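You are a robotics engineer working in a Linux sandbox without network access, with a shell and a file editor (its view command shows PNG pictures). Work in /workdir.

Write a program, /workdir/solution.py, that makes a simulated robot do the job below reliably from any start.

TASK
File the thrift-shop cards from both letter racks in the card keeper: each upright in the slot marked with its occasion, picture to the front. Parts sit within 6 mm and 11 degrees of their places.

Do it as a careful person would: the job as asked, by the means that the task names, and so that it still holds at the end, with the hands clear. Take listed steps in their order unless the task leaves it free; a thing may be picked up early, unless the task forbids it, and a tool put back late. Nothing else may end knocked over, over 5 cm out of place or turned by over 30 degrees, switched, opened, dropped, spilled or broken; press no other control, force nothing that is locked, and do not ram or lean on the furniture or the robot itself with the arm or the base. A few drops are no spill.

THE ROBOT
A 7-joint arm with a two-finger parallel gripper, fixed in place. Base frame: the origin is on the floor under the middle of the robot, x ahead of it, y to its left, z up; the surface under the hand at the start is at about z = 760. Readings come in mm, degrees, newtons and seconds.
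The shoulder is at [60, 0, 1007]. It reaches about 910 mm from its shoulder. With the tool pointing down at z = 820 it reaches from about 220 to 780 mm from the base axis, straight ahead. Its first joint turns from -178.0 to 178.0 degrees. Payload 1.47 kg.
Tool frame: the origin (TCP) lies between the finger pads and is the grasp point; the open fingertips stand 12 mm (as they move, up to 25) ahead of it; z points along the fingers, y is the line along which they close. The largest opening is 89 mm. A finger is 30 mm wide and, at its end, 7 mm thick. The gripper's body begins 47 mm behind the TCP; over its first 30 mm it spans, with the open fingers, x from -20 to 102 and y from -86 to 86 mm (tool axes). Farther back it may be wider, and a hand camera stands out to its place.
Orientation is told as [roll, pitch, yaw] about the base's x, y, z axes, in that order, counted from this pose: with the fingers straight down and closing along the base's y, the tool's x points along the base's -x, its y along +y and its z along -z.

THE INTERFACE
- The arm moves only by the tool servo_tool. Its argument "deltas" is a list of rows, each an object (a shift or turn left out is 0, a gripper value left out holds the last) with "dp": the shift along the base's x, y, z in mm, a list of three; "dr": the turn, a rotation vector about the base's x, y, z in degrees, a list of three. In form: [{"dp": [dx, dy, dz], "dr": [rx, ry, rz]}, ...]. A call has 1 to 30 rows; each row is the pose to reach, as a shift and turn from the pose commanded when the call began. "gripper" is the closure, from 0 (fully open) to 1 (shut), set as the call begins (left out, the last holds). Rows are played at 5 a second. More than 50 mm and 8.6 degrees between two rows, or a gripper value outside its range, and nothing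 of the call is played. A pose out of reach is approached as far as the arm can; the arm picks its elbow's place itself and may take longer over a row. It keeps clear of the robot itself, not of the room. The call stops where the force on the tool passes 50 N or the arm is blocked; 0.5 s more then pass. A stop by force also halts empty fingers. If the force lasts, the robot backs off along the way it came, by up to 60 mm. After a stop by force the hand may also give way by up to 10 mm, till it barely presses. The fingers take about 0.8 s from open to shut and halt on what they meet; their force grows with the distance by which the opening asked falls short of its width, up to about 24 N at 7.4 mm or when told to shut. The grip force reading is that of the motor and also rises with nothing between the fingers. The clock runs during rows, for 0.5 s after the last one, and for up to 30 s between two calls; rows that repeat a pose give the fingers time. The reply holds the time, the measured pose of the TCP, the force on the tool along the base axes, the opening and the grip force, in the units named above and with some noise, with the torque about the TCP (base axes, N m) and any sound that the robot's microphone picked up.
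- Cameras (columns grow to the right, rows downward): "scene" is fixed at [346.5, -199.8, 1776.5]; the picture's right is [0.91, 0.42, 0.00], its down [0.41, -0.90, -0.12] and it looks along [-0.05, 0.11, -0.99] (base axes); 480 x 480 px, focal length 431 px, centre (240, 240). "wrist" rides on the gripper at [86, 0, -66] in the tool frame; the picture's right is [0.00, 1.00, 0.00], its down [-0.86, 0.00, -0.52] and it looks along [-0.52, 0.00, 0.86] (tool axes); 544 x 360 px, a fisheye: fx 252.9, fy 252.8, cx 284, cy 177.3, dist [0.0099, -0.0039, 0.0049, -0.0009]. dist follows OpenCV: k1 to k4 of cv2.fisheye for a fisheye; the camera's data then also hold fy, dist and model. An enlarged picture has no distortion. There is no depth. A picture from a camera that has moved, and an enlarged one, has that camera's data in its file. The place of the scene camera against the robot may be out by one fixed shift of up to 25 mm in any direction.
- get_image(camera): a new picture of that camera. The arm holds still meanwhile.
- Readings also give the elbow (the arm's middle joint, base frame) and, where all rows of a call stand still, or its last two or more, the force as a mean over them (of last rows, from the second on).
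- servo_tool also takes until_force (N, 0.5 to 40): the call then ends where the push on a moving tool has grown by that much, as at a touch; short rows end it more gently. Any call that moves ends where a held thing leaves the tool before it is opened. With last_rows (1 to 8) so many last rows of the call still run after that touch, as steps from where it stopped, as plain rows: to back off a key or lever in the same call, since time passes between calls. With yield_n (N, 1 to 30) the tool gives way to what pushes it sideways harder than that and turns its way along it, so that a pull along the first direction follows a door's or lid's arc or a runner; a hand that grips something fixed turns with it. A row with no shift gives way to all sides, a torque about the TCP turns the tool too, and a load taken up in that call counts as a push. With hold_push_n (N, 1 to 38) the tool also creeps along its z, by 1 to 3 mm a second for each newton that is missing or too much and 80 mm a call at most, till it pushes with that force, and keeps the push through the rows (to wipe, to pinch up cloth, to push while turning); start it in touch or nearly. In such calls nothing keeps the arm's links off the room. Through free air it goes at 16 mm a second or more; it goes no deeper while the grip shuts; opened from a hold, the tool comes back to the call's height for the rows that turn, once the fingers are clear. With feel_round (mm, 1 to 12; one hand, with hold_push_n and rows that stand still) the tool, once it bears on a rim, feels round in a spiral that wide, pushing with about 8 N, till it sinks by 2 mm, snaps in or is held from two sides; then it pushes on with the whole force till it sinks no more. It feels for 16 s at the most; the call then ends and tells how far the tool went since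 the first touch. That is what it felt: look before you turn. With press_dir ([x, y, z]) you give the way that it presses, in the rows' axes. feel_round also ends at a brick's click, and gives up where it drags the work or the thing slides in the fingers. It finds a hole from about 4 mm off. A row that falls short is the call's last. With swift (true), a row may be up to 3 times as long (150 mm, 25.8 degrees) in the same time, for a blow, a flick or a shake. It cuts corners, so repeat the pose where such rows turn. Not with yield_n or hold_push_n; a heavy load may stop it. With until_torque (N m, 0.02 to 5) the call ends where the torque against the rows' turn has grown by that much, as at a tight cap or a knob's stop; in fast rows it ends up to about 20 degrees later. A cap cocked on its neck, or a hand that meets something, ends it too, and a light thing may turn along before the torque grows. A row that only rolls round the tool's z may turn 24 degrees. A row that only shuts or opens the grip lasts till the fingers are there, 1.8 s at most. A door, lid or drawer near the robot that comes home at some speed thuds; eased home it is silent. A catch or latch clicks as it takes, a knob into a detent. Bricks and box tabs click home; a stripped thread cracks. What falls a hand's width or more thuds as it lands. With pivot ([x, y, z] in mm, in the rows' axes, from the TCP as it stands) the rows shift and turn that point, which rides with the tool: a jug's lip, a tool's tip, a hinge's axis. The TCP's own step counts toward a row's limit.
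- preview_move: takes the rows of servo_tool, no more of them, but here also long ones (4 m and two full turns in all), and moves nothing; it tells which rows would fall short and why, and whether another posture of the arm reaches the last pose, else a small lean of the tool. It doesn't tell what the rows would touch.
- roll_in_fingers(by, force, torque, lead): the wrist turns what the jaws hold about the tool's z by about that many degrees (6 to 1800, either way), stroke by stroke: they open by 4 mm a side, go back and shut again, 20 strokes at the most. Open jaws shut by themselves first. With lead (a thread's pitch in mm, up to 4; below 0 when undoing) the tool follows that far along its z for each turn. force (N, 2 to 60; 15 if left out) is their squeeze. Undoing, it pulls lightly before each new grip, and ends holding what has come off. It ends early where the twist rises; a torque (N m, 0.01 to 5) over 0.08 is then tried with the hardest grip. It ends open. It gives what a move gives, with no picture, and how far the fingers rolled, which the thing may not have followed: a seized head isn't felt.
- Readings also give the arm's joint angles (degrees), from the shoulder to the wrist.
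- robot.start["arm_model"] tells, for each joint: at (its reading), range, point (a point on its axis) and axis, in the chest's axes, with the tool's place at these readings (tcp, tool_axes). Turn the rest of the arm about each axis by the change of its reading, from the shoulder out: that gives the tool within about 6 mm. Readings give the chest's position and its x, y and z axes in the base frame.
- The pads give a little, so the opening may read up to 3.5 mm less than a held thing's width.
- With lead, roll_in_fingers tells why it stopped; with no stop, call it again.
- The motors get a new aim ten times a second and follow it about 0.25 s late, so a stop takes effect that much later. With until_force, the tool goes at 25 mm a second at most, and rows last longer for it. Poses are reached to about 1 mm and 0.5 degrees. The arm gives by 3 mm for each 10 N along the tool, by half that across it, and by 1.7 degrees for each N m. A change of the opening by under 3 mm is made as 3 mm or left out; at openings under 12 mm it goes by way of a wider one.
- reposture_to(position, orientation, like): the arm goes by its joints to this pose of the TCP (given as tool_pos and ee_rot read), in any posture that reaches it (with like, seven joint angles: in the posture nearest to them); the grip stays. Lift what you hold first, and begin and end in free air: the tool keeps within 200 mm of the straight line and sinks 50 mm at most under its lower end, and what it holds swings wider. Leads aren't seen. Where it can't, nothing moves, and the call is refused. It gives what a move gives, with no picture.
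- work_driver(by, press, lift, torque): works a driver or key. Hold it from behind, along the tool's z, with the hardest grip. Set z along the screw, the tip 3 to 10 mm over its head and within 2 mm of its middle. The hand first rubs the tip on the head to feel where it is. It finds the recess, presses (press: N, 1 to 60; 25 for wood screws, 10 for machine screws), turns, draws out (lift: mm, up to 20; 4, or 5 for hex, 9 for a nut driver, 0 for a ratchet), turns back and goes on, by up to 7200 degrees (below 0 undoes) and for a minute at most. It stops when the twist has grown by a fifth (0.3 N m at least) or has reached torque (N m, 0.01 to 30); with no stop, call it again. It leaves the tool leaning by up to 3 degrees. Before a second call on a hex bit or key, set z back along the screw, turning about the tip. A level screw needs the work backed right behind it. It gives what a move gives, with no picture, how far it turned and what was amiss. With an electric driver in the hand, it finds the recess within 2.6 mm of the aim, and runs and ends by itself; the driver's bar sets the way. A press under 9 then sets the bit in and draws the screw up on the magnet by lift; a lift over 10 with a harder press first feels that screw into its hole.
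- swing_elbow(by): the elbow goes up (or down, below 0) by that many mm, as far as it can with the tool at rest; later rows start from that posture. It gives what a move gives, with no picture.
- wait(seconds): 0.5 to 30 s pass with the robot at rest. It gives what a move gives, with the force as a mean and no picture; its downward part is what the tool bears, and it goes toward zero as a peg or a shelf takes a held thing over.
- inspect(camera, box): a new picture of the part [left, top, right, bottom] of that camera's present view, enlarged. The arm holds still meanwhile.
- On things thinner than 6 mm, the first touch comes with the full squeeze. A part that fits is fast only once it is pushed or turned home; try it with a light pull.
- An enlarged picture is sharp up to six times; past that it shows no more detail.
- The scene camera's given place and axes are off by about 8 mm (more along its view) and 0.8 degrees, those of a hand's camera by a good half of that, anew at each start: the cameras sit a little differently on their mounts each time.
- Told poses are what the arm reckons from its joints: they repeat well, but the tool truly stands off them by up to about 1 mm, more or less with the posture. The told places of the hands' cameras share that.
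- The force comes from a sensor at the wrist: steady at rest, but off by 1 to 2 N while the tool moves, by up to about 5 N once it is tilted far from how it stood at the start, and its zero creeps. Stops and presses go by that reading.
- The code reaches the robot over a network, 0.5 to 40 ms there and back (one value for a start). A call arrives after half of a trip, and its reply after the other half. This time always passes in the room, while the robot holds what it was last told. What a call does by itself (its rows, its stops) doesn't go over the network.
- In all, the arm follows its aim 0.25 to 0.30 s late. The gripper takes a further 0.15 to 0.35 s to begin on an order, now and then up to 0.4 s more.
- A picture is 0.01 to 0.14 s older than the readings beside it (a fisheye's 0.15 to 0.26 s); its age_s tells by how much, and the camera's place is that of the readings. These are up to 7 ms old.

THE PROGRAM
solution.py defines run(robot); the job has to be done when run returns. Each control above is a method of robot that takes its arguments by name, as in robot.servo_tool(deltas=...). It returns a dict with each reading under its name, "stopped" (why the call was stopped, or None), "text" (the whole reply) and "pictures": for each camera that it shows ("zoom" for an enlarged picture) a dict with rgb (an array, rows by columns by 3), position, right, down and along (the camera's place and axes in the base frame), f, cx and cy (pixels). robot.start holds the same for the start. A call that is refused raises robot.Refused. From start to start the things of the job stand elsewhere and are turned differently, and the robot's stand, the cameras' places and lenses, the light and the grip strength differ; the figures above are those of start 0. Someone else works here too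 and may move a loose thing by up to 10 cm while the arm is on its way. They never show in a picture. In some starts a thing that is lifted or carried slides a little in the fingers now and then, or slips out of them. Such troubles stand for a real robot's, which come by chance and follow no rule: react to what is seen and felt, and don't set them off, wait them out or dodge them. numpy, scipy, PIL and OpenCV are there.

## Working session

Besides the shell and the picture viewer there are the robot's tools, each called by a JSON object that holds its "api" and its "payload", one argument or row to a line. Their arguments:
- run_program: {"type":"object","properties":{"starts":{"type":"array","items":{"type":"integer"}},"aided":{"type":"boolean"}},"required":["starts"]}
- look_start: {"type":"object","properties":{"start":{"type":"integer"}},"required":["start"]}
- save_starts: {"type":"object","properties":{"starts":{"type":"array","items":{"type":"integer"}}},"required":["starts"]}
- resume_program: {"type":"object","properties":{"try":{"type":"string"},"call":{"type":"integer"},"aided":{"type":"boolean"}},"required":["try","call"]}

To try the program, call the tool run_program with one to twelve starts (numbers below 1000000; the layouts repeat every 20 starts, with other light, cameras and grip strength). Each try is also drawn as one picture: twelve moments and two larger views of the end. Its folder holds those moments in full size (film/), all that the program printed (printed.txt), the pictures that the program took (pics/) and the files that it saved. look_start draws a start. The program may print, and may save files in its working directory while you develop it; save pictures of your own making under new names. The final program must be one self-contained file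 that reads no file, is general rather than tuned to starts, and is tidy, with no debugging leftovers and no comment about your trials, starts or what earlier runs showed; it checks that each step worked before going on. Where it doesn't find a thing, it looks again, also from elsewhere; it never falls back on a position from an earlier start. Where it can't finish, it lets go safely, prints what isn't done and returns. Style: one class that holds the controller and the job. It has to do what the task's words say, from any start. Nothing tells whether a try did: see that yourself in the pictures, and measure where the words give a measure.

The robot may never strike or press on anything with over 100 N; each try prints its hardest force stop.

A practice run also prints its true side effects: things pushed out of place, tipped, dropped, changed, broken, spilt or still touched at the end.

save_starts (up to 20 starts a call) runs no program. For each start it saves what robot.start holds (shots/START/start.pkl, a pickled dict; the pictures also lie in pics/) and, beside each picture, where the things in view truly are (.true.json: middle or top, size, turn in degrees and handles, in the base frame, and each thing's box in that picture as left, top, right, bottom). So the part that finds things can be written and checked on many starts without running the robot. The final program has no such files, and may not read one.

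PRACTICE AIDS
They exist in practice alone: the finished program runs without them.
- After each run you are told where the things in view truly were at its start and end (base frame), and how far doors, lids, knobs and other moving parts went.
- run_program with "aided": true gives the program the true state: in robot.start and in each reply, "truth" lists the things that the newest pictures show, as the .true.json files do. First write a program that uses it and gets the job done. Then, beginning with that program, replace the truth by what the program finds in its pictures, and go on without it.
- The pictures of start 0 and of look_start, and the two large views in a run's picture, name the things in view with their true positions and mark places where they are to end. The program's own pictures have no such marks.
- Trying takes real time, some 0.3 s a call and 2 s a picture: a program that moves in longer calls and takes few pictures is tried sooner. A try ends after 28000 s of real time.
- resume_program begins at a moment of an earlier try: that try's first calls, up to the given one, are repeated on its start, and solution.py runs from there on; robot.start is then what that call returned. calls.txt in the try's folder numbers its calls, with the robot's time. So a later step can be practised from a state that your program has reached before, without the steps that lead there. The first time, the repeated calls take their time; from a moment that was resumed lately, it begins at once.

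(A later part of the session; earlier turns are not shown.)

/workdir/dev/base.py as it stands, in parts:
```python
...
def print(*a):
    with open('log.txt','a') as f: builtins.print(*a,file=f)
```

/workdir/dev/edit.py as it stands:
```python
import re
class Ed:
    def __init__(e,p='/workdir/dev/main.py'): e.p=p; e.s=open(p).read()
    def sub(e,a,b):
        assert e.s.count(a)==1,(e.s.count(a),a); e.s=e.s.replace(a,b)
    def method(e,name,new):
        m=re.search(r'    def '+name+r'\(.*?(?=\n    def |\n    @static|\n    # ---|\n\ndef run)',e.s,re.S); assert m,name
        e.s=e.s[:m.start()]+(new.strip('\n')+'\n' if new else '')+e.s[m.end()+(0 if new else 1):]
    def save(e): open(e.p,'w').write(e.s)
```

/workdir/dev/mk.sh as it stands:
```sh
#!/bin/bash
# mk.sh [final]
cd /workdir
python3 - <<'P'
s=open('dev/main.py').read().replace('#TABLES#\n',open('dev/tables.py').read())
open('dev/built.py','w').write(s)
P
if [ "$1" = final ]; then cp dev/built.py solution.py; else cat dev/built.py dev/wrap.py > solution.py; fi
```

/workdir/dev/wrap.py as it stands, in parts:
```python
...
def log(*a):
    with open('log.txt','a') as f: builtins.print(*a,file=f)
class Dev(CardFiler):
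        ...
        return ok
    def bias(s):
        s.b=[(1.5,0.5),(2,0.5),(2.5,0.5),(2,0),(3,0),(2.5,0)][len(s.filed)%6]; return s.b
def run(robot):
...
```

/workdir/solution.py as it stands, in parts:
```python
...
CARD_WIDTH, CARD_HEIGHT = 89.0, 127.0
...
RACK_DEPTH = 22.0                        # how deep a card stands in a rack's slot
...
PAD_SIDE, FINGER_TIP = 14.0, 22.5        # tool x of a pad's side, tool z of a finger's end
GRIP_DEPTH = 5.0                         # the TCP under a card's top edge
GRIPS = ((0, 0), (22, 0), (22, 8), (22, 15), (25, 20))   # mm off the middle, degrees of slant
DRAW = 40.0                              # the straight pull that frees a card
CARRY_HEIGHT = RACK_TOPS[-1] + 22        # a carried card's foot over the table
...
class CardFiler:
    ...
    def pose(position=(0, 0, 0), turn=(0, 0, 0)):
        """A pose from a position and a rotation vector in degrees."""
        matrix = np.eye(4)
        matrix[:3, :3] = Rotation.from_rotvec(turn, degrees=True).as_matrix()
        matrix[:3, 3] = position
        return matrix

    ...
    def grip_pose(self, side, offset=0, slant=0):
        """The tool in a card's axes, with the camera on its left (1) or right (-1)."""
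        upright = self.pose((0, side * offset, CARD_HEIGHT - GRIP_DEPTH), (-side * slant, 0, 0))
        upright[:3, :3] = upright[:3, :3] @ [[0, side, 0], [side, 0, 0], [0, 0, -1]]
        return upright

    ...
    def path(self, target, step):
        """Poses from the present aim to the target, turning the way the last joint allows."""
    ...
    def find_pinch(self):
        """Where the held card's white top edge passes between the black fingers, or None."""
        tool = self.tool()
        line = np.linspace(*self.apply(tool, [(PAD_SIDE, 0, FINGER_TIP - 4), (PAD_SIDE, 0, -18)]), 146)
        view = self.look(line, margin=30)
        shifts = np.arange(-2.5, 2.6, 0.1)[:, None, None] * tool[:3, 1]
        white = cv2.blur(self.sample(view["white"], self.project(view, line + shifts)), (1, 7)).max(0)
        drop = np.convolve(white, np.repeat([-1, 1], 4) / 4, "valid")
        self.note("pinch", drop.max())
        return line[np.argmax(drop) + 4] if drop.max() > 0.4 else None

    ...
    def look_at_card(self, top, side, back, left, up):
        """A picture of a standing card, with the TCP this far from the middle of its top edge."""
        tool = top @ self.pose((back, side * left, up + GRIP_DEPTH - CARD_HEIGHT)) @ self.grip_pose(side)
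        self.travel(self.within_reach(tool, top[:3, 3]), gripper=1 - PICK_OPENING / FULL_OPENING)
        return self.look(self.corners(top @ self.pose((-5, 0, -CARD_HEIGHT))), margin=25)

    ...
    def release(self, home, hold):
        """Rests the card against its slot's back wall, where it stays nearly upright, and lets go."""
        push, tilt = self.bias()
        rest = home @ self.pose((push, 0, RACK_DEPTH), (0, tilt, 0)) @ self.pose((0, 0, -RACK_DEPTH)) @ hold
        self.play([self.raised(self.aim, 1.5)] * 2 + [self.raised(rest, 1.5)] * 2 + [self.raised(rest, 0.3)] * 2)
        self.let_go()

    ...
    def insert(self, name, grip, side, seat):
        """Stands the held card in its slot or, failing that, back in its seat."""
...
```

```bash
cd /workdir; cat > /tmp/e.py <<'P'
import sys; sys.path.insert(0,'/workdir/dev')
from edit import Ed
e=Ed()
e.method('bias',None)
e.sub('''        push, tilt = self.bias()
        rest = home @ self.pose((push, 0, RACK_DEPTH), (0, tilt, 0)) @ self.pose((0, 0, -RACK_DEPTH)) @ hold
''','''        rest = home @ self.pose((2.2, 0, 0)) @ hold
''')
e.sub("GRIP_DEPTH = 5.0  ","GRIP_DEPTH = 11.0 ")
e.sub("top @ self.pose((back, side * left, up + GRIP_DEPTH - CARD_HEIGHT)) @ self.grip_pose(side)","top @ self.pose((back, side * left, up + GRIP_DEPTH - CARD_HEIGHT)) @ self.grip_pose(side)")
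e.sub("DRAW = 40.0 ","DRAW = 45.0 ")
e.sub("(PAD_SIDE, 0, -18)]), 146)","(PAD_SIDE, 0, -20)]), 154)")
e.sub("drop.max() > 0.4","drop.max() > 0.3")
e.save()
w=Ed('/workdir/dev/wrap.py')
w.s=w.s.replace("    def bias(s):\n","    def bias_(s):\n")
w.s=w.s.replace("    def bias_(s):\n        s.b=[(1.5,0.5),(2,0.5),(2.5,0.5),(2,0),(3,0),(2.5,0)][len(s.filed)%6]; return s.b\n","")
w.save()
P
python3 /tmp/e.py; bash dev/mk.sh; python3 -c "import ast;ast.parse(open('solution.py').read())"; cat > dev/sum.py <<'P'
import re,sys,numpy as np
for run in sys.argv[1:]:
    T=open(run+'/log.txt').read()
    F=np.array([[float(m[1]),float(m[2])] for m in re.finditer(r'FILED .* True \[\s*(\S+)\s+(\S+)\s*\]',T)]).reshape(-1,2)
    H=[round(float(m[1])) for m in re.finditer(r'hold \[\s*(\S+)',T) if float(m[1])>1.5]
    lost=[m[1] for m in re.finditer(r'STOP (\S+ \[.*?\]).*left the tool',T)]
    print(run[5:],T.strip().split('\n')[-1],'off',np.abs(F).max(0) if len(F) else '','slides',H,'lost',lost,'retries',len(re.findall(r'depth \[(1[2-9]|[2-9]\d)',T)),'surveys',T.count('rack ['),'none',T.count('card None'),'blocked',T.count('blocked'),'WRONG'*T.count('WRONG'),'grips',set(re.findall(r'grip (\d+ \d+)',T))-{'0 0'} or '','Traceback'*T.count('Traceback'))
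P
python3 dev/sum.py runs/009*
```

```text
009_start10 done 11 off [2.17 1.24] slides [] lost [] retries 0 surveys 4 none 1 blocked 0  grips {'25 20', '22 8'} 
009_start16 done 9 off [3.58 2.65] slides [4] lost [] retries 20 surveys 4 none 0 blocked 0  grips {'22 15', '22 8'} 
009_start2 done 11 off [3.08 1.24] slides [] lost [] retries 0 surveys 2 none 0 blocked 0  grips {'25 20', '22 8'} 
009_start3 done 10 off [5.  1.5] slides [5, 7] lost ['313.6 [479.3, -24.1, 1065.9]'] retries 0 surveys 3 none 0 blocked 0  grips  
009_start6 done 11 off [2.  1.5] slides [22] lost [] retries 1 surveys 2 none 0 blocked 0  grips  
009_start8 done 10 off [2.  1.5] slides [4, 3, 6, 9] lost [] retries 1 surveys 2 none 0 blocked 0  grips  
```

{"api": "run_program", "payload": {
  "starts": [21,24,25,27,29,31,32,33,35,37,38,39],
  "aided": true
}}

```text
start 21: the program ran to its end; ended at 642 s after 385 calls; force stops 0; side effects: none; picture: runs/010_start21/film.png
truly, at the start (base frame, mm): small halloween card middle [377.0, 229.0, 829.0], turned -96.0 degrees; small thank-you card middle [407.0, 225.0, 835.0], turned -96.0 degrees; small new home card middle [437.0, 222.0, 841.0], turned -96.0 degrees; small christmas card middle [467.0, 218.0, 847.0], turned -96.0 degrees; small new baby card middle [497.0, 215.0, 853.0], turned -96.0 degrees; small valentine card middle [527.0, 212.0, 859.0], turned -96.0 degrees; small wedding card middle [387.0, -303.0, 829.0], turned -88.0 degrees; small good luck card middle [417.0, -302.0, 835.0], turned -88.0 degrees; small birthday card middle [447.0, -301.0, 841.0], turned -88.0 degrees; small easter card middle [477.0, -300.0, 847.0], turned -88.0 degrees; small get-well card middle [507.0, -299.0, 853.0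], turned -88.0 degrees; long letter rack middle [446.0, 221.0, 789.0], turned -96.0 degrees; card keeper middle [480.0, -40.0, 776.0], turned -90.0 degrees; clear plastic bag middle [701.0, 416.0, 762.0]; white coffee mug middle [772.0, 145.0, 820.0], turned -83.0 degrees; red coaster middle [775.0, 164.0, 762.0], turned -90.0 degrees
truly, at the end (base frame, mm): small halloween card middle [436.0, -93.0, 831.0], turned -90.0 degrees; small thank-you card middle [467.0, 13.0, 831.0], turned -90.0 degrees; small new home card middle [527.0, -93.0, 831.0], turned -90.0 degrees; small christmas card middle [407.0, 13.0, 831.0], turned -90.0 degrees; small new baby card middle [557.0, 12.0, 831.0], turned -90.0 degrees; small valentine card middle [467.0, -93.0, 831.0], turned -90.0 degrees; small wedding card middle [527.0, 11.0, 831.0], turned -90.0 degrees; small good luck card middle [497.0, -92.0, 831.0], turned -90.0 degrees; small birthday card middle [437.0, 13.0, 831.0], turned -90.0 degrees; small easter card middle [407.0, -92.0, 831.0], turned -90.0 degrees; small get-well card middle [432.0, -295.0, 799.0], turned -88.0 degrees; card keeper middle [480.0, -40.0, 776.0], turned -90.0 degrees; long letter rack middle [446.0, 221.0, 789.0], turned -97.0 degrees; short letter rack middle [442.0, -301.0, 786.0], turned -88.0 degrees; white coffee mug middle [772.0, 145.0, 820.0], turned -83.0 degrees; front leaf of the bethlehem card middle [762.0, -189.0, 772.0], turned to -0.0 degrees (shut 0.0, open 180.0)
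truly, parts that move: front leaf of the bethlehem card turns from 0 (shut) to 180 (open) degrees: -0 at the start, -0 to -0 on the way, -0 at the end; front leaf of the gold-bordered star card turns from 0 (shut) to 180 (open) degrees: -0 at the start, -0 to -0 on the way, -0 at the end; journal cover turns from 0 (shut) to 192 (open) degrees: -0 at the start, -0 to -0 on the way, -0 at the end; front leaf of the blue best-wishes card turns from 0 (shut) to 180 (open) degrees: -0 at the start, -0 to -0 on the way, -0 at the end
All cards are filed.

start 24: the program ran to its end; ended at 591 s after 359 calls; force stops 0; side effects: none; picture: runs/010_start24/film.png
truly, at the start (base frame, mm): small halloween card middle [356.0, 308.0, 829.0], turned -87.0 degrees; small thank-you card middle [386.0, 309.0, 835.0], turned -87.0 degrees; small new home card middle [416.0, 311.0, 841.0], turned -87.0 degrees; small christmas card middle [446.0, 312.0, 847.0], turned -87.0 degrees; small new baby card middle [476.0, 314.0, 853.0], turned -87.0 degrees; small valentine card middle [506.0, 315.0, 859.0], turned -87.0 degrees; small wedding card middle [376.0, -209.0, 829.0], turned -85.0 degrees; small good luck card middle [406.0, -206.0, 835.0], turned -85.0 degrees; small birthday card middle [436.0, -203.0, 841.0], turned -85.0 degrees; small easter card middle [466.0, -201.0, 847.0], turned -85.0 degrees; small get-well card middle [496.0, -198.0, 853.0], turned -85.0 degrees; short letter rack middle [430.0, -204.0, 786.0], turned -85.0 degrees; journal cover middle [632.0, -385.0, 799.0], turned to -0.0 degrees (shut 0.0, open 192.0); brown junk journal middle [638.0, -392.0, 779.0], turned -102.0 degrees
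truly, at the end (base frame, mm): small halloween card middle [437.0, 7.0, 831.0], turned -90.0 degrees; small thank-you card middle [467.0, 113.0, 831.0], turned -90.0 degrees; small new home card middle [527.0, 8.0, 831.0], turned -90.0 degrees; small christmas card middle [407.0, 112.0, 831.0], turned -90.0 degrees; small new baby card middle [557.0, 112.0, 831.0], turned -90.0 degrees; small valentine card middle [467.0, 8.0, 831.0], turned -90.0 degrees; small wedding card middle [530.0, 112.0, 831.0], turned -90.0 degrees; small good luck card middle [497.0, 6.0, 831.0], turned -90.0 degrees; small birthday card middle [436.0, 112.0, 831.0], turned -90.0 degrees; small easter card middle [502.0, 119.0, 842.0], turned -88.0 degrees; small get-well card middle [491.0, -198.0, 853.0], turned -85.0 degrees; card keeper middle [480.0, 60.0, 776.0], turned -90.0 degrees; short letter rack middle [430.0, -204.0, 786.0], turned -85.0 degrees; long letter rack middle [426.0, 311.0, 789.0], turned -87.0 degrees; front leaf of the bethlehem card middle [762.0, -89.0, 772.0], turned to -0.0 degrees (shut 0.0, open 180.0); bethlehem card middle [762.0, -89.0, 771.0], turned 1.0 degrees
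truly, parts that move: journal cover turns from 0 (shut) to 192 (open) degrees: -0 at the start, -0 to -0 on the way, -0 at the end; front leaf of the gold-bordered star card turns from 0 (shut) to 180 (open) degrees: -0 at the start, -0 to -0 on the way, -0 at the end; front leaf of the bethlehem card turns from 0 (shut) to 180 (open) degrees: -0 at the start, -0 to -0 on the way, -0 at the end; front leaf of the navy silent night card turns from 0 (shut) to 180 (open) degrees: -0 at the start, -0 to -0 on the way, -0 at the end; front leaf of the blue best-wishes card turns from 0 (shut) to 180 (open) degrees: -0 at the start, -0 to -0 on the way, -0 at the end; third journal page turns from 0 (shut) to 178 (open) degrees: -0 at the start, -0 to -0 on the way, -0 at the end
All cards are filed.

start 25: the program ran to its end; ended at 517 s after 302 calls; force stops 0; side effects: none; picture: runs/010_start25/film.png
truly, at the start (base frame, mm): small halloween card middle [355.0, 212.0, 829.0], turned -94.0 degrees; small thank-you card middle [385.0, 210.0, 835.0], turned -94.0 degrees; small new home card middle [415.0, 209.0, 841.0], turned -94.0 degrees; small christmas card middle [445.0, 207.0, 847.0], turned -94.0 degrees; small new baby card middle [475.0, 205.0, 853.0], turned -94.0 degrees; small valentine card middle [505.0, 203.0, 859.0], turned -94.0 degrees; small wedding card middle [354.0, -302.0, 829.0], turned -94.0 degrees; small good luck card middle [383.0, -304.0, 835.0], turned -94.0 degrees; small birthday card middle [413.0, -306.0, 841.0], turned -94.0 degrees; small easter card middle [443.0, -308.0, 847.0], turned -94.0 degrees; small get-well card middle [473.0, -310.0, 853.0], turned -94.0 degrees; card keeper middle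 [430.0, -40.0, 776.0], turned -90.0 degrees; long letter rack middle [424.0, 208.0, 789.0], turned -94.0 degrees; white coffee mug middle [722.0, 145.0, 820.0], turned -83.0 degrees
truly, at the end (base frame, mm): small halloween card middle [386.0, -93.0, 831.0], turned -90.0 degrees; small thank-you card middle [417.0, 12.0, 831.0], turned -90.0 degrees; small new home card middle [477.0, -93.0, 831.0], turned -90.0 degrees; small christmas card middle [356.0, 13.0, 831.0], turned -90.0 degrees; small new baby card middle [506.0, 12.0, 831.0], turned -90.0 degrees; small valentine card middle [417.0, -92.0, 831.0], turned -90.0 degrees; small wedding card middle [477.0, 12.0, 831.0], turned -90.0 degrees; small good luck card middle [446.0, -92.0, 831.0], turned -90.0 degrees; small birthday card middle [386.0, 13.0, 831.0], turned -90.0 degrees; small easter card middle [350.0, -92.0, 831.0], turned -90.0 degrees; small get-well card middle [440.0, 11.0, 831.0], turned -90.0 degrees; card keeper middle [430.0, -40.0, 776.0], turned -90.0 degrees; long letter rack middle [424.0, 208.0, 789.0], turned -94.0 degrees; short letter rack middle [405.0, -306.0, 786.0], turned -93.0 degrees; white coffee mug middle [722.0, 145.0, 820.0], turned -83.0 degrees; front leaf of the bethlehem card middle [712.0, -189.0, 772.0], turned to -0.0 degrees (shut 0.0, open 180.0)
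truly, parts that move: front leaf of the bethlehem card turns from 0 (shut) to 180 (open) degrees: -0 at the start, -0 to -0 on the way, -0 at the end; front leaf of the gold-bordered star card turns from 0 (shut) to 180 (open) degrees: -0 at the start, -0 to -0 on the way, -0 at the end; front leaf of the navy silent night card turns from 0 (shut) to 180 (open) degrees: -0 at the start, -0 to -0 on the way, -0 at the end; journal cover turns from 0 (shut) to 192 (open) degrees: -0 at the start, -0 to -0 on the way, -0 at the end; front leaf of the blue best-wishes card turns from 0 (shut) to 180 (open) degrees: -0 at the start, -0 to -0 on the way, -0 at the end
All cards are filed.

start 27: the program ran to its end; ended at 611 s after 369 calls; force stops 0; side effects: none; picture: runs/010_start27/film.png
truly, at the start (base frame, mm): small halloween card middle [89.0, 482.0, 829.0], turned -45.0 degrees; small thank-you card middle [110.0, 504.0, 835.0], turned -45.0 degrees; small new home card middle [132.0, 525.0, 841.0], turned -45.0 degrees; small christmas card middle [153.0, 546.0, 847.0], turned -45.0 degrees; small new baby card middle [174.0, 568.0, 853.0], turned -45.0 degrees; small valentine card middle [195.0, 589.0, 859.0], turned -45.0 degrees; small wedding card middle [485.0, 135.0, 829.0], turned -45.0 degrees; small good luck card middle [507.0, 156.0, 835.0], turned -45.0 degrees; small birthday card middle [528.0, 177.0, 841.0], turned -45.0 degrees; small easter card middle [549.0, 198.0, 847.0], turned -45.0 degrees; small get-well card middle [570.0, 219.0, 853.0], turned -45.0 degrees; short letter rack middle [524.0, 173.0, 786.0], turned -45.0 degrees
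truly, at the end (base frame, mm): small halloween card middle [374.0, 314.0, 831.0], turned -45.0 degrees; small thank-you card middle [320.0, 410.0, 831.0], turned -45.0 degrees; small new home card middle [434.0, 375.0, 831.0], turned -45.0 degrees; small christmas card middle [278.0, 366.0, 831.0], turned -45.0 degrees; small new baby card middle [173.0, 569.0, 861.0], turned -44.0 degrees; small valentine card middle [395.0, 336.0, 831.0], turned -45.0 degrees; small wedding card middle [362.0, 453.0, 831.0], turned -45.0 degrees; small good luck card middle [417.0, 358.0, 831.0], turned -45.0 degrees; small birthday card middle [300.0, 389.0, 831.0], turned -45.0 degrees; small easter card middle [354.0, 294.0, 831.0], turned -45.0 degrees; small get-well card middle [342.0, 432.0, 831.0], turned -45.0 degrees; card keeper middle [368.0, 382.0, 776.0], turned -45.0 degrees; short letter rack middle [524.0, 173.0, 786.0], turned -45.0 degrees; long letter rack middle [138.0, 532.0, 789.0], turned -45.0 degrees; front leaf of the bethlehem card middle [673.0, 476.0, 772.0], turned to -0.0 degrees (shut 0.0, open 180.0); front leaf of the gold-bordered star card middle [648.0, 533.0, 768.0], turned to -0.0 degrees (shut 0.0, open 180.0)
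truly, parts that move: front leaf of the bethlehem card turns from 0 (shut) to 180 (open) degrees: -0 at the start, -0 to -0 on the way, -0 at the end; front leaf of the gold-bordered star card turns from 0 (shut) to 180 (open) degrees: -0 at the start, -0 to -0 on the way, -0 at the end; front leaf of the navy silent night card turns from 0 (shut) to 180 (open) degrees: -0 at the start, -0 to -0 on the way, -0 at the end; journal cover turns from 0 (shut) to 192 (open) degrees: -0 at the start, -0 to -0 on the way, -0 at the end; front leaf of the blue best-wishes card turns from 0 (shut) to 180 (open) degrees: -0 at the start, -0 to -0 on the way, -0 at the end
All cards are filed.

start 29: the program ran to its end; ended at 1077 s after 697 calls; force stops 0; side effects: none; picture: runs/010_start29/film.png
truly, at the start (base frame, mm): small halloween card middle [368.0, 314.0, 829.0], turned -62.0 degrees; small thank-you card middle [394.0, 328.0, 835.0], turned -62.0 degrees; small new home card middle [421.0, 342.0, 841.0], turned -62.0 degrees; small christmas card middle [447.0, 357.0, 847.0], turned -62.0 degrees; small new baby card middle [474.0, 371.0, 853.0], turned -62.0 degrees; small valentine card middle [500.0, 385.0, 859.0], turned -62.0 degrees; small wedding card middle [363.0, -207.0, 829.0], turned -82.0 degrees; small good luck card middle [393.0, -203.0, 835.0], turned -82.0 degrees; small birthday card middle [423.0, -199.0, 841.0], turned -82.0 degrees; small easter card middle [452.0, -195.0, 847.0], turned -82.0 degrees; small get-well card middle [482.0, -191.0, 853.0], turned -82.0 degrees; long letter rack middle [429.0, 347.0, 789.0], turned -62.0 degrees; card keeper middle [480.0, 60.0, 776.0], turned -90.0 degrees
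truly, at the end (base frame, mm): small halloween card middle [357.0, 311.0, 829.0], turned -62.0 degrees; small thank-you card middle [395.0, 323.0, 844.0], turned -62.0 degrees; small new home card middle [526.0, 8.0, 831.0], turned -90.0 degrees; small christmas card middle [406.0, 113.0, 831.0], turned -90.0 degrees; small new baby card middle [556.0, 112.0, 831.0], turned -90.0 degrees; small valentine card middle [466.0, 8.0, 831.0], turned -90.0 degrees; small wedding card middle [526.0, 112.0, 831.0], turned -90.0 degrees; small good luck card middle [496.0, 7.0, 831.0], turned -90.0 degrees; small birthday card middle [430.0, 112.0, 831.0], turned -90.0 degrees; small easter card middle [459.0, 117.0, 842.0], turned -92.0 degrees; small get-well card middle [481.0, -188.0, 860.0], turned -82.0 degrees; card keeper middle [480.0, 60.0, 776.0], turned -90.0 degrees; short letter rack middle [416.0, -200.0, 786.0], turned -82.0 degrees; long letter rack middle [429.0, 347.0, 789.0], turned -62.0 degrees; front leaf of the bethlehem card middle [762.0, -89.0, 772.0], turned to -0.0 degrees (shut 0.0, open 180.0); front leaf of the gold-bordered star card middle [785.0, -32.0, 768.0], turned to -0.0 degrees (shut 0.0, open 180.0)
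truly, parts that move: front leaf of the bethlehem card turns from 0 (shut) to 180 (open) degrees: -0 at the start, -0 to -0 on the way, -0 at the end; front leaf of the gold-bordered star card turns from 0 (shut) to 180 (open) degrees: -0 at the start, -0 to -0 on the way, -0 at the end; front leaf of the navy silent night card turns from 0 (shut) to 180 (open) degrees: -0 at the start, -0 to -0 on the way, -0 at the end; journal cover turns from 0 (shut) to 192 (open) degrees: -0 at the start, -0 to -0 on the way, -0 at the end; front leaf of the blue best-wishes card turns from 0 (shut) to 180 (open) degrees: -0 at the start, -0 to -0 on the way, -0 at the end; third journal page turns from 0 (shut) to 178 (open) degrees: -0 at the start, -0 to -0 on the way, -0 at the end; front leaf of the birthday card turns from 0 (shut) to 180 (open) degrees: -0 at the start, -0 to -0 on the way, -0 at the end; front leaf of the misty landscape card turns from 0 (shut) to 180 (open) degrees: -0 at the start, -0 to -0 on the way, -0 at the end
Not filed: halloween

start 31: the program ran to its end; ended at 687 s after 415 calls; force stops 0; side effects: none; picture: runs/010_start31/film.png
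truly, at the start (base frame, mm): small halloween card middle [127.0, 472.0, 829.0], turned -65.0 degrees; small thank-you card middle [154.0, 485.0, 835.0], turned -65.0 degrees; small new home card middle [181.0, 498.0, 841.0], turned -65.0 degrees; small christmas card middle [208.0, 510.0, 847.0], turned -65.0 degrees; small new baby card middle [235.0, 523.0, 853.0], turned -65.0 degrees; small valentine card middle [262.0, 536.0, 859.0], turned -65.0 degrees; small wedding card middle [513.0, 62.0, 829.0], turned -45.0 degrees; small good luck card middle [535.0, 83.0, 835.0], turned -45.0 degrees; small birthday card middle [556.0, 104.0, 841.0], turned -45.0 degrees; small easter card middle [577.0, 126.0, 847.0], turned -45.0 degrees; small get-well card middle [598.0, 147.0, 853.0], turned -45.0 degrees; long letter rack middle [189.0, 502.0, 789.0], turned -65.0 degrees; card keeper middle [403.0, 347.0, 776.0], turned -45.0 degrees
truly, at the end (base frame, mm): small halloween card middle [411.0, 279.0, 831.0], turned -45.0 degrees; small thank-you card middle [357.0, 374.0, 831.0], turned -45.0 degrees; small new home card middle [474.0, 342.0, 831.0], turned -45.0 degrees; small christmas card middle [315.0, 332.0, 831.0], turned -45.0 degrees; small new baby card middle [421.0, 437.0, 831.0], turned -45.0 degrees; small valentine card middle [431.0, 300.0, 831.0], turned -45.0 degrees; small wedding card middle [401.0, 416.0, 831.0], turned -45.0 degrees; small good luck card middle [452.0, 320.0, 831.0], turned -45.0 degrees; small birthday card middle [337.0, 352.0, 831.0], turned -45.0 degrees; small easter card middle [390.0, 256.0, 831.0], turned -45.0 degrees; small get-well card middle [379.0, 394.0, 831.0], turned -45.0 degrees; card keeper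 middle [403.0, 347.0, 776.0], turned -45.0 degrees; long letter rack middle [192.0, 503.0, 789.0], turned -65.0 degrees; short letter rack middle [552.0, 100.0, 786.0], turned -45.0 degrees; front leaf of the bethlehem card middle [708.0, 441.0, 772.0], turned to -0.0 degrees (shut 0.0, open 180.0); bethlehem card middle [708.0, 441.0, 771.0], turned 46.0 degrees
truly, parts that move: front leaf of the bethlehem card turns from 0 (shut) to 180 (open) degrees: -0 at the start, -0 to -0 on the way, -0 at the end; front leaf of the gold-bordered star card turns from 0 (shut) to 180 (open) degrees: -0 at the start, -0 to -0 on the way, -0 at the end; front leaf of the navy silent night card turns from 0 (shut) to 180 (open) degrees: -0 at the start, -0 to -0 on the way, -0 at the end; journal cover turns from 0 (shut) to 192 (open) degrees: -0 at the start, -0 to -0 on the way, -0 at the end; front leaf of the blue best-wishes card turns from 0 (shut) to 180 (open) degrees: -0 at the start, -0 to -0 on the way, -0 at the end; front leaf of the birthday card turns from 0 (shut) to 180 (open) degrees: -0 at the start, -0 to -0 on the way, -0 at the end
All cards are filed.

start 32: the program ran to its end; ended at 570 s after 343 calls; force stops 0; side effects: none; picture: runs/010_start32/film.png
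truly, at the start (base frame, mm): small halloween card middle [279.0, 507.0, 829.0], turned -37.0 degrees; small thank-you card middle [297.0, 531.0, 835.0], turned -37.0 degrees; small new home card middle [315.0, 555.0, 841.0], turned -37.0 degrees; small christmas card middle [333.0, 579.0, 847.0], turned -37.0 degrees; small new baby card middle [351.0, 603.0, 853.0], turned -37.0 degrees; small valentine card middle [369.0, 627.0, 859.0], turned -37.0 degrees; small wedding card middle [620.0, 126.0, 829.0], turned -50.0 degrees; small good luck card middle [643.0, 145.0, 835.0], turned -50.0 degrees; small birthday card middle [666.0, 164.0, 841.0], turned -50.0 degrees; small easter card middle [689.0, 184.0, 847.0], turned -50.0 degrees; small get-well card middle [712.0, 203.0, 853.0], turned -50.0 degrees; long letter rack middle [320.0, 562.0, 789.0], turned -37.0 degrees
truly, at the end (base frame, mm): small halloween card middle [515.0, 314.0, 831.0], turned -45.0 degrees; small thank-you card middle [462.0, 410.0, 831.0], turned -45.0 degrees; small new home card middle [578.0, 378.0, 831.0], turned -45.0 degrees; small christmas card middle [419.0, 369.0, 831.0], turned -45.0 degrees; small new baby card middle [526.0, 473.0, 831.0], turned -45.0 degrees; small valentine card middle [538.0, 334.0, 831.0], turned -45.0 degrees; small wedding card middle [505.0, 451.0, 831.0], turned -45.0 degrees; small good luck card middle [558.0, 356.0, 831.0], turned -45.0 degrees; small birthday card middle [441.0, 388.0, 831.0], turned -45.0 degrees; small easter card middle [494.0, 292.0, 831.0], turned -45.0 degrees; small get-well card middle [484.0, 430.0, 831.0], turned -45.0 degrees; card keeper middle [509.0, 382.0, 776.0], turned -45.0 degrees; short letter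 rack middle [662.0, 161.0, 786.0], turned -50.0 degrees; long letter rack middle [320.0, 562.0, 789.0], turned -37.0 degrees; front leaf of the bethlehem card middle [814.0, 476.0, 772.0], turned to -0.0 degrees (shut 0.0, open 180.0); front leaf of the gold-bordered star card middle [790.0, 533.0, 768.0], turned to -0.0 degrees (shut 0.0, open 180.0)
truly, parts that move: front leaf of the bethlehem card turns from 0 (shut) to 180 (open) degrees: -0 at the start, -0 to -0 on the way, -0 at the end; front leaf of the gold-bordered star card turns from 0 (shut) to 180 (open) degrees: -0 at the start, -0 to -0 on the way, -0 at the end; front leaf of the navy silent night card turns from 0 (shut) to 180 (open) degrees: -0 at the start, -0 to -0 on the way, -0 at the end; journal cover turns from 0 (shut) to 192 (open) degrees: -0 at the start, -0 to -0 on the way, -0 at the end; front leaf of the blue best-wishes card turns from 0 (shut) to 180 (open) degrees: -0 at the start, -0 to -0 on the way, -0 at the end
All cards are filed.

start 33: the program ran to its end; ended at 524 s after 305 calls; force stops 0; side effects: none; picture: runs/010_start33/film.png
truly, at the start (base frame, mm): small halloween card middle [143.0, 436.0, 829.0], turned -20.0 degrees; small thank-you card middle [153.0, 464.0, 835.0], turned -20.0 degrees; small new home card middle [164.0, 492.0, 841.0], turned -20.0 degrees; small christmas card middle [174.0, 520.0, 847.0], turned -20.0 degrees; small new baby card middle [184.0, 548.0, 853.0], turned -20.0 degrees; small valentine card middle [195.0, 577.0, 859.0], turned -20.0 degrees; small wedding card middle [510.0, 89.0, 829.0], turned -51.0 degrees; small good luck card middle [533.0, 107.0, 835.0], turned -51.0 degrees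; small birthday card middle [556.0, 126.0, 841.0], turned -51.0 degrees; small easter card middle [580.0, 145.0, 847.0], turned -51.0 degrees; small get-well card middle [603.0, 164.0, 853.0], turned -51.0 degrees; long letter rack middle [167.0, 501.0, 789.0], turned -20.0 degrees; card keeper middle [403.0, 346.0, 776.0], turned -45.0 degrees
truly, at the end (base frame, mm): small halloween card middle [409.0, 278.0, 831.0], turned -45.0 degrees; small thank-you card middle [356.0, 374.0, 831.0], turned -45.0 degrees; small new home card middle [473.0, 343.0, 831.0], turned -45.0 degrees; small christmas card middle [314.0, 332.0, 831.0], turned -45.0 degrees; small new baby card middle [420.0, 438.0, 831.0], turned -45.0 degrees; small valentine card middle [430.0, 300.0, 831.0], turned -45.0 degrees; small wedding card middle [399.0, 416.0, 831.0], turned -45.0 degrees; small good luck card middle [452.0, 320.0, 831.0], turned -45.0 degrees; small birthday card middle [336.0, 352.0, 831.0], turned -45.0 degrees; small easter card middle [388.0, 257.0, 831.0], turned -45.0 degrees; small get-well card middle [378.0, 394.0, 831.0], turned -45.0 degrees; card keeper middle [403.0, 346.0, 776.0], turned -45.0 degrees; short letter rack middle [552.0, 123.0, 786.0], turned -51.0 degrees; long letter rack middle [167.0, 501.0, 789.0], turned -20.0 degrees; front leaf of the bethlehem card middle [708.0, 441.0, 772.0], turned to -0.0 degrees (shut 0.0, open 180.0); bethlehem card middle [708.0, 441.0, 771.0], turned 46.0 degrees
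truly, parts that move: front leaf of the gold-bordered star card turns from 0 (shut) to 180 (open) degrees: -0 at the start, -0 to -0 on the way, -0 at the end; front leaf of the bethlehem card turns from 0 (shut) to 180 (open) degrees: -0 at the start, -0 to -0 on the way, -0 at the end; front leaf of the navy silent night card turns from 0 (shut) to 180 (open) degrees: -0 at the start, -0 to -0 on the way, -0 at the end; journal cover turns from 0 (shut) to 192 (open) degrees: -0 at the start, -0 to -0 on the way, -0 at the end; front leaf of the blue best-wishes card turns from 0 (shut) to 180 (open) degrees: -0 at the start, -0 to -0 on the way, -0 at the end
All cards are filed.

start 35: the program ran to its end; ended at 610 s after 370 calls; force stops 0; side effects: none; picture: runs/010_start35/film.png
truly, at the start (base frame, mm): small halloween card middle [303.0, 268.0, 829.0], turned -74.0 degrees; small thank-you card middle [332.0, 276.0, 835.0], turned -74.0 degrees; small new home card middle [361.0, 285.0, 841.0], turned -74.0 degrees; small christmas card middle [390.0, 293.0, 847.0], turned -74.0 degrees; small new baby card middle [419.0, 301.0, 853.0], turned -74.0 degrees; small valentine card middle [447.0, 309.0, 859.0], turned -74.0 degrees; small wedding card middle [365.0, -250.0, 829.0], turned -87.0 degrees; small good luck card middle [395.0, -248.0, 835.0], turned -87.0 degrees; small birthday card middle [425.0, -247.0, 841.0], turned -87.0 degrees; small easter card middle [455.0, -245.0, 847.0], turned -87.0 degrees; small get-well card middle [485.0, -244.0, 853.0], turned -87.0 degrees; long letter rack middle [370.0, 287.0, 789.0], turned -74.0 degrees; card keeper middle [430.0, 10.0, 776.0], turned -90.0 degrees
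truly, at the end (base frame, mm): small halloween card middle [387.0, -42.0, 831.0], turned -90.0 degrees; small thank-you card middle [395.0, 128.0, 832.0], turned -175.0 degrees; small new home card middle [477.0, -42.0, 831.0], turned -90.0 degrees; small christmas card middle [357.0, 63.0, 831.0], turned -90.0 degrees; small new baby card middle [507.0, 63.0, 831.0], turned -90.0 degrees; small valentine card middle [417.0, -43.0, 831.0], turned -90.0 degrees; small wedding card middle [476.0, 62.0, 831.0], turned -90.0 degrees; small good luck card middle [447.0, -43.0, 831.0], turned -90.0 degrees; small birthday card middle [380.0, 61.0, 831.0], turned -90.0 degrees; small easter card middle [357.0, -42.0, 831.0], turned -90.0 degrees; small get-well card middle [447.0, 61.0, 831.0], turned -90.0 degrees; card keeper middle [430.0, 10.0, 776.0], turned -90.0 degrees; short letter rack middle [419.0, -247.0, 786.0], turned -87.0 degrees; long letter rack middle [370.0, 287.0, 789.0], turned -74.0 degrees; front leaf of the bethlehem card middle [712.0, -139.0, 772.0], turned to -0.0 degrees (shut 0.0, open 180.0); front leaf of the gold-bordered star card middle [735.0, -82.0, 768.0], turned to -0.0 degrees (shut 0.0, open 180.0)
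truly, parts that move: front leaf of the bethlehem card turns from 0 (shut) to 180 (open) degrees: -0 at the start, -0 to -0 on the way, -0 at the end; front leaf of the gold-bordered star card turns from 0 (shut) to 180 (open) degrees: -0 at the start, -0 to -0 on the way, -0 at the end; front leaf of the navy silent night card turns from 0 (shut) to 180 (open) degrees: -0 at the start, -0 to -0 on the way, -0 at the end; journal cover turns from 0 (shut) to 192 (open) degrees: -0 at the start, -0 to -0 on the way, -0 at the end; front leaf of the blue best-wishes card turns from 0 (shut) to 180 (open) degrees: -0 at the start, -0 to -0 on the way, -0 at the end; front leaf of the birthday card turns from 0 (shut) to 180 (open) degrees: -0 at the start, -0 to -0 on the way, -0 at the end; front leaf of the misty landscape card turns from 0 (shut) to 180 (open) degrees: -0 at the start, -0 to -0 on the way, -0 at the end
Not filed: thank-you

start 37: the program ran to its end; ended at 519 s after 305 calls; force stops 0; side effects: none; picture: runs/010_start37/film.png
truly, at the start (base frame, mm): small halloween card middle [221.0, 449.0, 829.0], turned -51.0 degrees; small thank-you card middle [244.0, 468.0, 835.0], turned -51.0 degrees; small new home card middle [267.0, 487.0, 841.0], turned -51.0 degrees; small christmas card middle [291.0, 506.0, 847.0], turned -51.0 degrees; small new baby card middle [314.0, 524.0, 853.0], turned -51.0 degrees; small valentine card middle [337.0, 543.0, 859.0], turned -51.0 degrees; small wedding card middle [636.0, 62.0, 829.0], turned -45.0 degrees; small good luck card middle [657.0, 83.0, 835.0], turned -45.0 degrees; small birthday card middle [678.0, 105.0, 841.0], turned -45.0 degrees; small easter card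 middle [700.0, 126.0, 847.0], turned -45.0 degrees; small get-well card middle [721.0, 147.0, 853.0], turned -45.0 degrees; long letter rack middle [275.0, 493.0, 789.0], turned -51.0 degrees; card keeper middle [509.0, 311.0, 776.0], turned -45.0 degrees; white coffee mug middle [584.0, 649.0, 820.0], turned -38.0 degrees
truly, at the end (base frame, mm): small halloween card middle [515.0, 244.0, 831.0], turned -45.0 degrees; small thank-you card middle [463.0, 339.0, 831.0], turned -45.0 degrees; small new home card middle [579.0, 307.0, 831.0], turned -45.0 degrees; small christmas card middle [420.0, 297.0, 831.0], turned -45.0 degrees; small new baby card middle [526.0, 403.0, 831.0], turned -45.0 degrees; small valentine card middle [536.0, 265.0, 831.0], turned -45.0 degrees; small wedding card middle [505.0, 381.0, 831.0], turned -45.0 degrees; small good luck card middle [558.0, 285.0, 831.0], turned -45.0 degrees; small birthday card middle [442.0, 318.0, 831.0], turned -45.0 degrees; small easter card middle [494.0, 222.0, 831.0], turned -45.0 degrees; small get-well card middle [484.0, 360.0, 831.0], turned -45.0 degrees; card keeper middle [509.0, 311.0, 776.0], turned -45.0 degrees; short letter rack middle [674.0, 100.0, 786.0], turned -45.0 degrees; long letter rack middle [275.0, 493.0, 789.0], turned -51.0 degrees; white coffee mug middle [584.0, 649.0, 820.0], turned -38.0 degrees; front leaf of the bethlehem card middle [814.0, 406.0, 772.0], turned to -0.0 degrees (shut 0.0, open 180.0)
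truly, parts that move: front leaf of the bethlehem card turns from 0 (shut) to 180 (open) degrees: -0 at the start, -0 to -0 on the way, -0 at the end; front leaf of the gold-bordered star card turns from 0 (shut) to 180 (open) degrees: -0 at the start, -0 to -0 on the way, -0 at the end; front leaf of the navy silent night card turns from 0 (shut) to 180 (open) degrees: -0 at the start, -0 to -0 on the way, -0 at the end; journal cover turns from 0 (shut) to 192 (open) degrees: -0 at the start, -0 to -0 on the way, -0 at the end; front leaf of the blue best-wishes card turns from 0 (shut) to 180 (open) degrees: -0 at the start, -0 to -0 on the way, -0 at the end
All cards are filed.

start 38: the program ran to its end; ended at 537 s after 322 calls; force stops 0; side effects: none; picture: runs/010_start38/film.png
truly, at the start (base frame, mm): small halloween card middle [123.0, 513.0, 829.0], turned -40.0 degrees; small thank-you card middle [142.0, 536.0, 835.0], turned -40.0 degrees; small new home card middle [162.0, 559.0, 841.0], turned -40.0 degrees; small christmas card middle [181.0, 582.0, 847.0], turned -40.0 degrees; small new baby card middle [200.0, 605.0, 853.0], turned -40.0 degrees; small valentine card middle [220.0, 628.0, 859.0], turned -40.0 degrees; small wedding card middle [481.0, 135.0, 829.0], turned -45.0 degrees; small good luck card middle [502.0, 156.0, 835.0], turned -45.0 degrees; small birthday card middle [524.0, 177.0, 841.0], turned -45.0 degrees; small easter card middle [545.0, 199.0, 847.0], turned -45.0 degrees; small get-well card middle [566.0, 220.0, 853.0], turned -45.0 degrees; short letter rack middle [520.0, 173.0, 786.0], turned -45.0 degrees; journal cover middle [790.0, 175.0, 799.0], turned to -0.0 degrees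 (shut 0.0, open 192.0); brown junk journal middle [799.0, 175.0, 779.0], turned -57.0 degrees; card keeper middle [368.0, 382.0, 776.0], turned -45.0 degrees
truly, at the end (base frame, mm): small halloween card middle [373.0, 314.0, 831.0], turned -45.0 degrees; small thank-you card middle [321.0, 409.0, 831.0], turned -45.0 degrees; small new home card middle [437.0, 378.0, 831.0], turned -45.0 degrees; small christmas card middle [279.0, 367.0, 831.0], turned -45.0 degrees; small new baby card middle [385.0, 473.0, 831.0], turned -45.0 degrees; small valentine card middle [395.0, 336.0, 831.0], turned -45.0 degrees; small wedding card middle [363.0, 452.0, 831.0], turned -45.0 degrees; small good luck card middle [416.0, 357.0, 831.0], turned -45.0 degrees; small birthday card middle [300.0, 388.0, 831.0], turned -45.0 degrees; small easter card middle [348.0, 288.0, 831.0], turned -45.0 degrees; small get-well card middle [342.0, 431.0, 831.0], turned -45.0 degrees; card keeper middle [368.0, 382.0, 776.0], turned -45.0 degrees; short letter rack middle [520.0, 173.0, 786.0], turned -45.0 degrees; long letter rack middle [168.0, 566.0, 789.0], turned -40.0 degrees; front leaf of the bethlehem card middle [673.0, 476.0, 772.0], turned to -0.0 degrees (shut 0.0, open 180.0); bethlehem card middle [673.0, 476.0, 771.0], turned 46.0 degrees
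truly, parts that move: journal cover turns from 0 (shut) to 192 (open) degrees: -0 at the start, -0 to -0 on the way, -0 at the end; front leaf of the gold-bordered star card turns from 0 (shut) to 180 (open) degrees: -0 at the start, -0 to -0 on the way, -0 at the end; front leaf of the bethlehem card turns from 0 (shut) to 180 (open) degrees: -0 at the start, -0 to -0 on the way, -0 at the end; front leaf of the navy silent night card turns from 0 (shut) to 180 (open) degrees: -0 at the start, -0 to -0 on the way, -0 at the end; front leaf of the blue best-wishes card turns from 0 (shut) to 180 (open) degrees: -0 at the start, -0 to -0 on the way, -0 at the end
All cards are filed.

start 39: the program ran to its end; ended at 535 s after 310 calls; force stops 0; side effects: none; picture: runs/010_start39/film.png
truly, at the start (base frame, mm): small halloween card middle [142.0, 597.0, 829.0], turned -58.0 degrees; small thank-you card middle [167.0, 612.0, 835.0], turned -58.0 degrees; small new home card middle [193.0, 628.0, 841.0], turned -58.0 degrees; small christmas card middle [218.0, 644.0, 847.0], turned -58.0 degrees; small new baby card middle [244.0, 660.0, 853.0], turned -58.0 degrees; small valentine card middle [269.0, 676.0, 859.0], turned -58.0 degrees; small wedding card middle [564.0, 216.0, 829.0], turned -45.0 degrees; small good luck card middle [585.0, 237.0, 835.0], turned -45.0 degrees; small birthday card middle [606.0, 259.0, 841.0], turned -45.0 degrees; small easter card middle [627.0, 280.0, 847.0], turned -45.0 degrees; small get-well card middle [649.0, 301.0, 853.0], turned -45.0 degrees; card keeper middle [438.0, 453.0, 776.0], turned -45.0 degrees; long letter rack middle [201.0, 633.0, 789.0], turned -58.0 degrees
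truly, at the end (base frame, mm): small halloween card middle [443.0, 385.0, 831.0], turned -45.0 degrees; small thank-you card middle [391.0, 480.0, 831.0], turned -45.0 degrees; small new home card middle [507.0, 449.0, 831.0], turned -45.0 degrees; small christmas card middle [349.0, 437.0, 831.0], turned -45.0 degrees; small new baby card middle [454.0, 544.0, 831.0], turned -45.0 degrees; small valentine card middle [467.0, 406.0, 831.0], turned -45.0 degrees; small wedding card middle [434.0, 522.0, 831.0], turned -45.0 degrees; small good luck card middle [487.0, 427.0, 831.0], turned -45.0 degrees; small birthday card middle [371.0, 458.0, 831.0], turned -45.0 degrees; small easter card middle [424.0, 362.0, 831.0], turned -45.0 degrees; small get-well card middle [413.0, 501.0, 831.0], turned -45.0 degrees; card keeper middle [438.0, 453.0, 776.0], turned -45.0 degrees; short letter rack middle [602.0, 254.0, 786.0], turned -45.0 degrees; long letter rack middle [200.0, 633.0, 789.0], turned -58.0 degrees; front leaf of the bethlehem card middle [743.0, 547.0, 772.0], turned to -0.0 degrees (shut 0.0, open 180.0); bethlehem card middle [743.0, 547.0, 771.0], turned 46.0 degrees
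truly, parts that move: front leaf of the bethlehem card turns from 0 (shut) to 180 (open) degrees: -0 at the start, -0 to -0 on the way, -0 at the end; front leaf of the gold-bordered star card turns from 0 (shut) to 180 (open) degrees: -0 at the start, -0 to -0 on the way, -0 at the end; front leaf of the navy silent night card turns from 0 (shut) to 180 (open) degrees: -0 at the start, -0 to -0 on the way, -0 at the end; journal cover turns from 0 (shut) to 192 (open) degrees: -0 at the start, -0 to -0 on the way, -0 at the end; front leaf of the blue best-wishes card turns from 0 (shut) to 180 (open) degrees: -0 at the start, -0 to -0 on the way, -0 at the end
All cards are filed.
```

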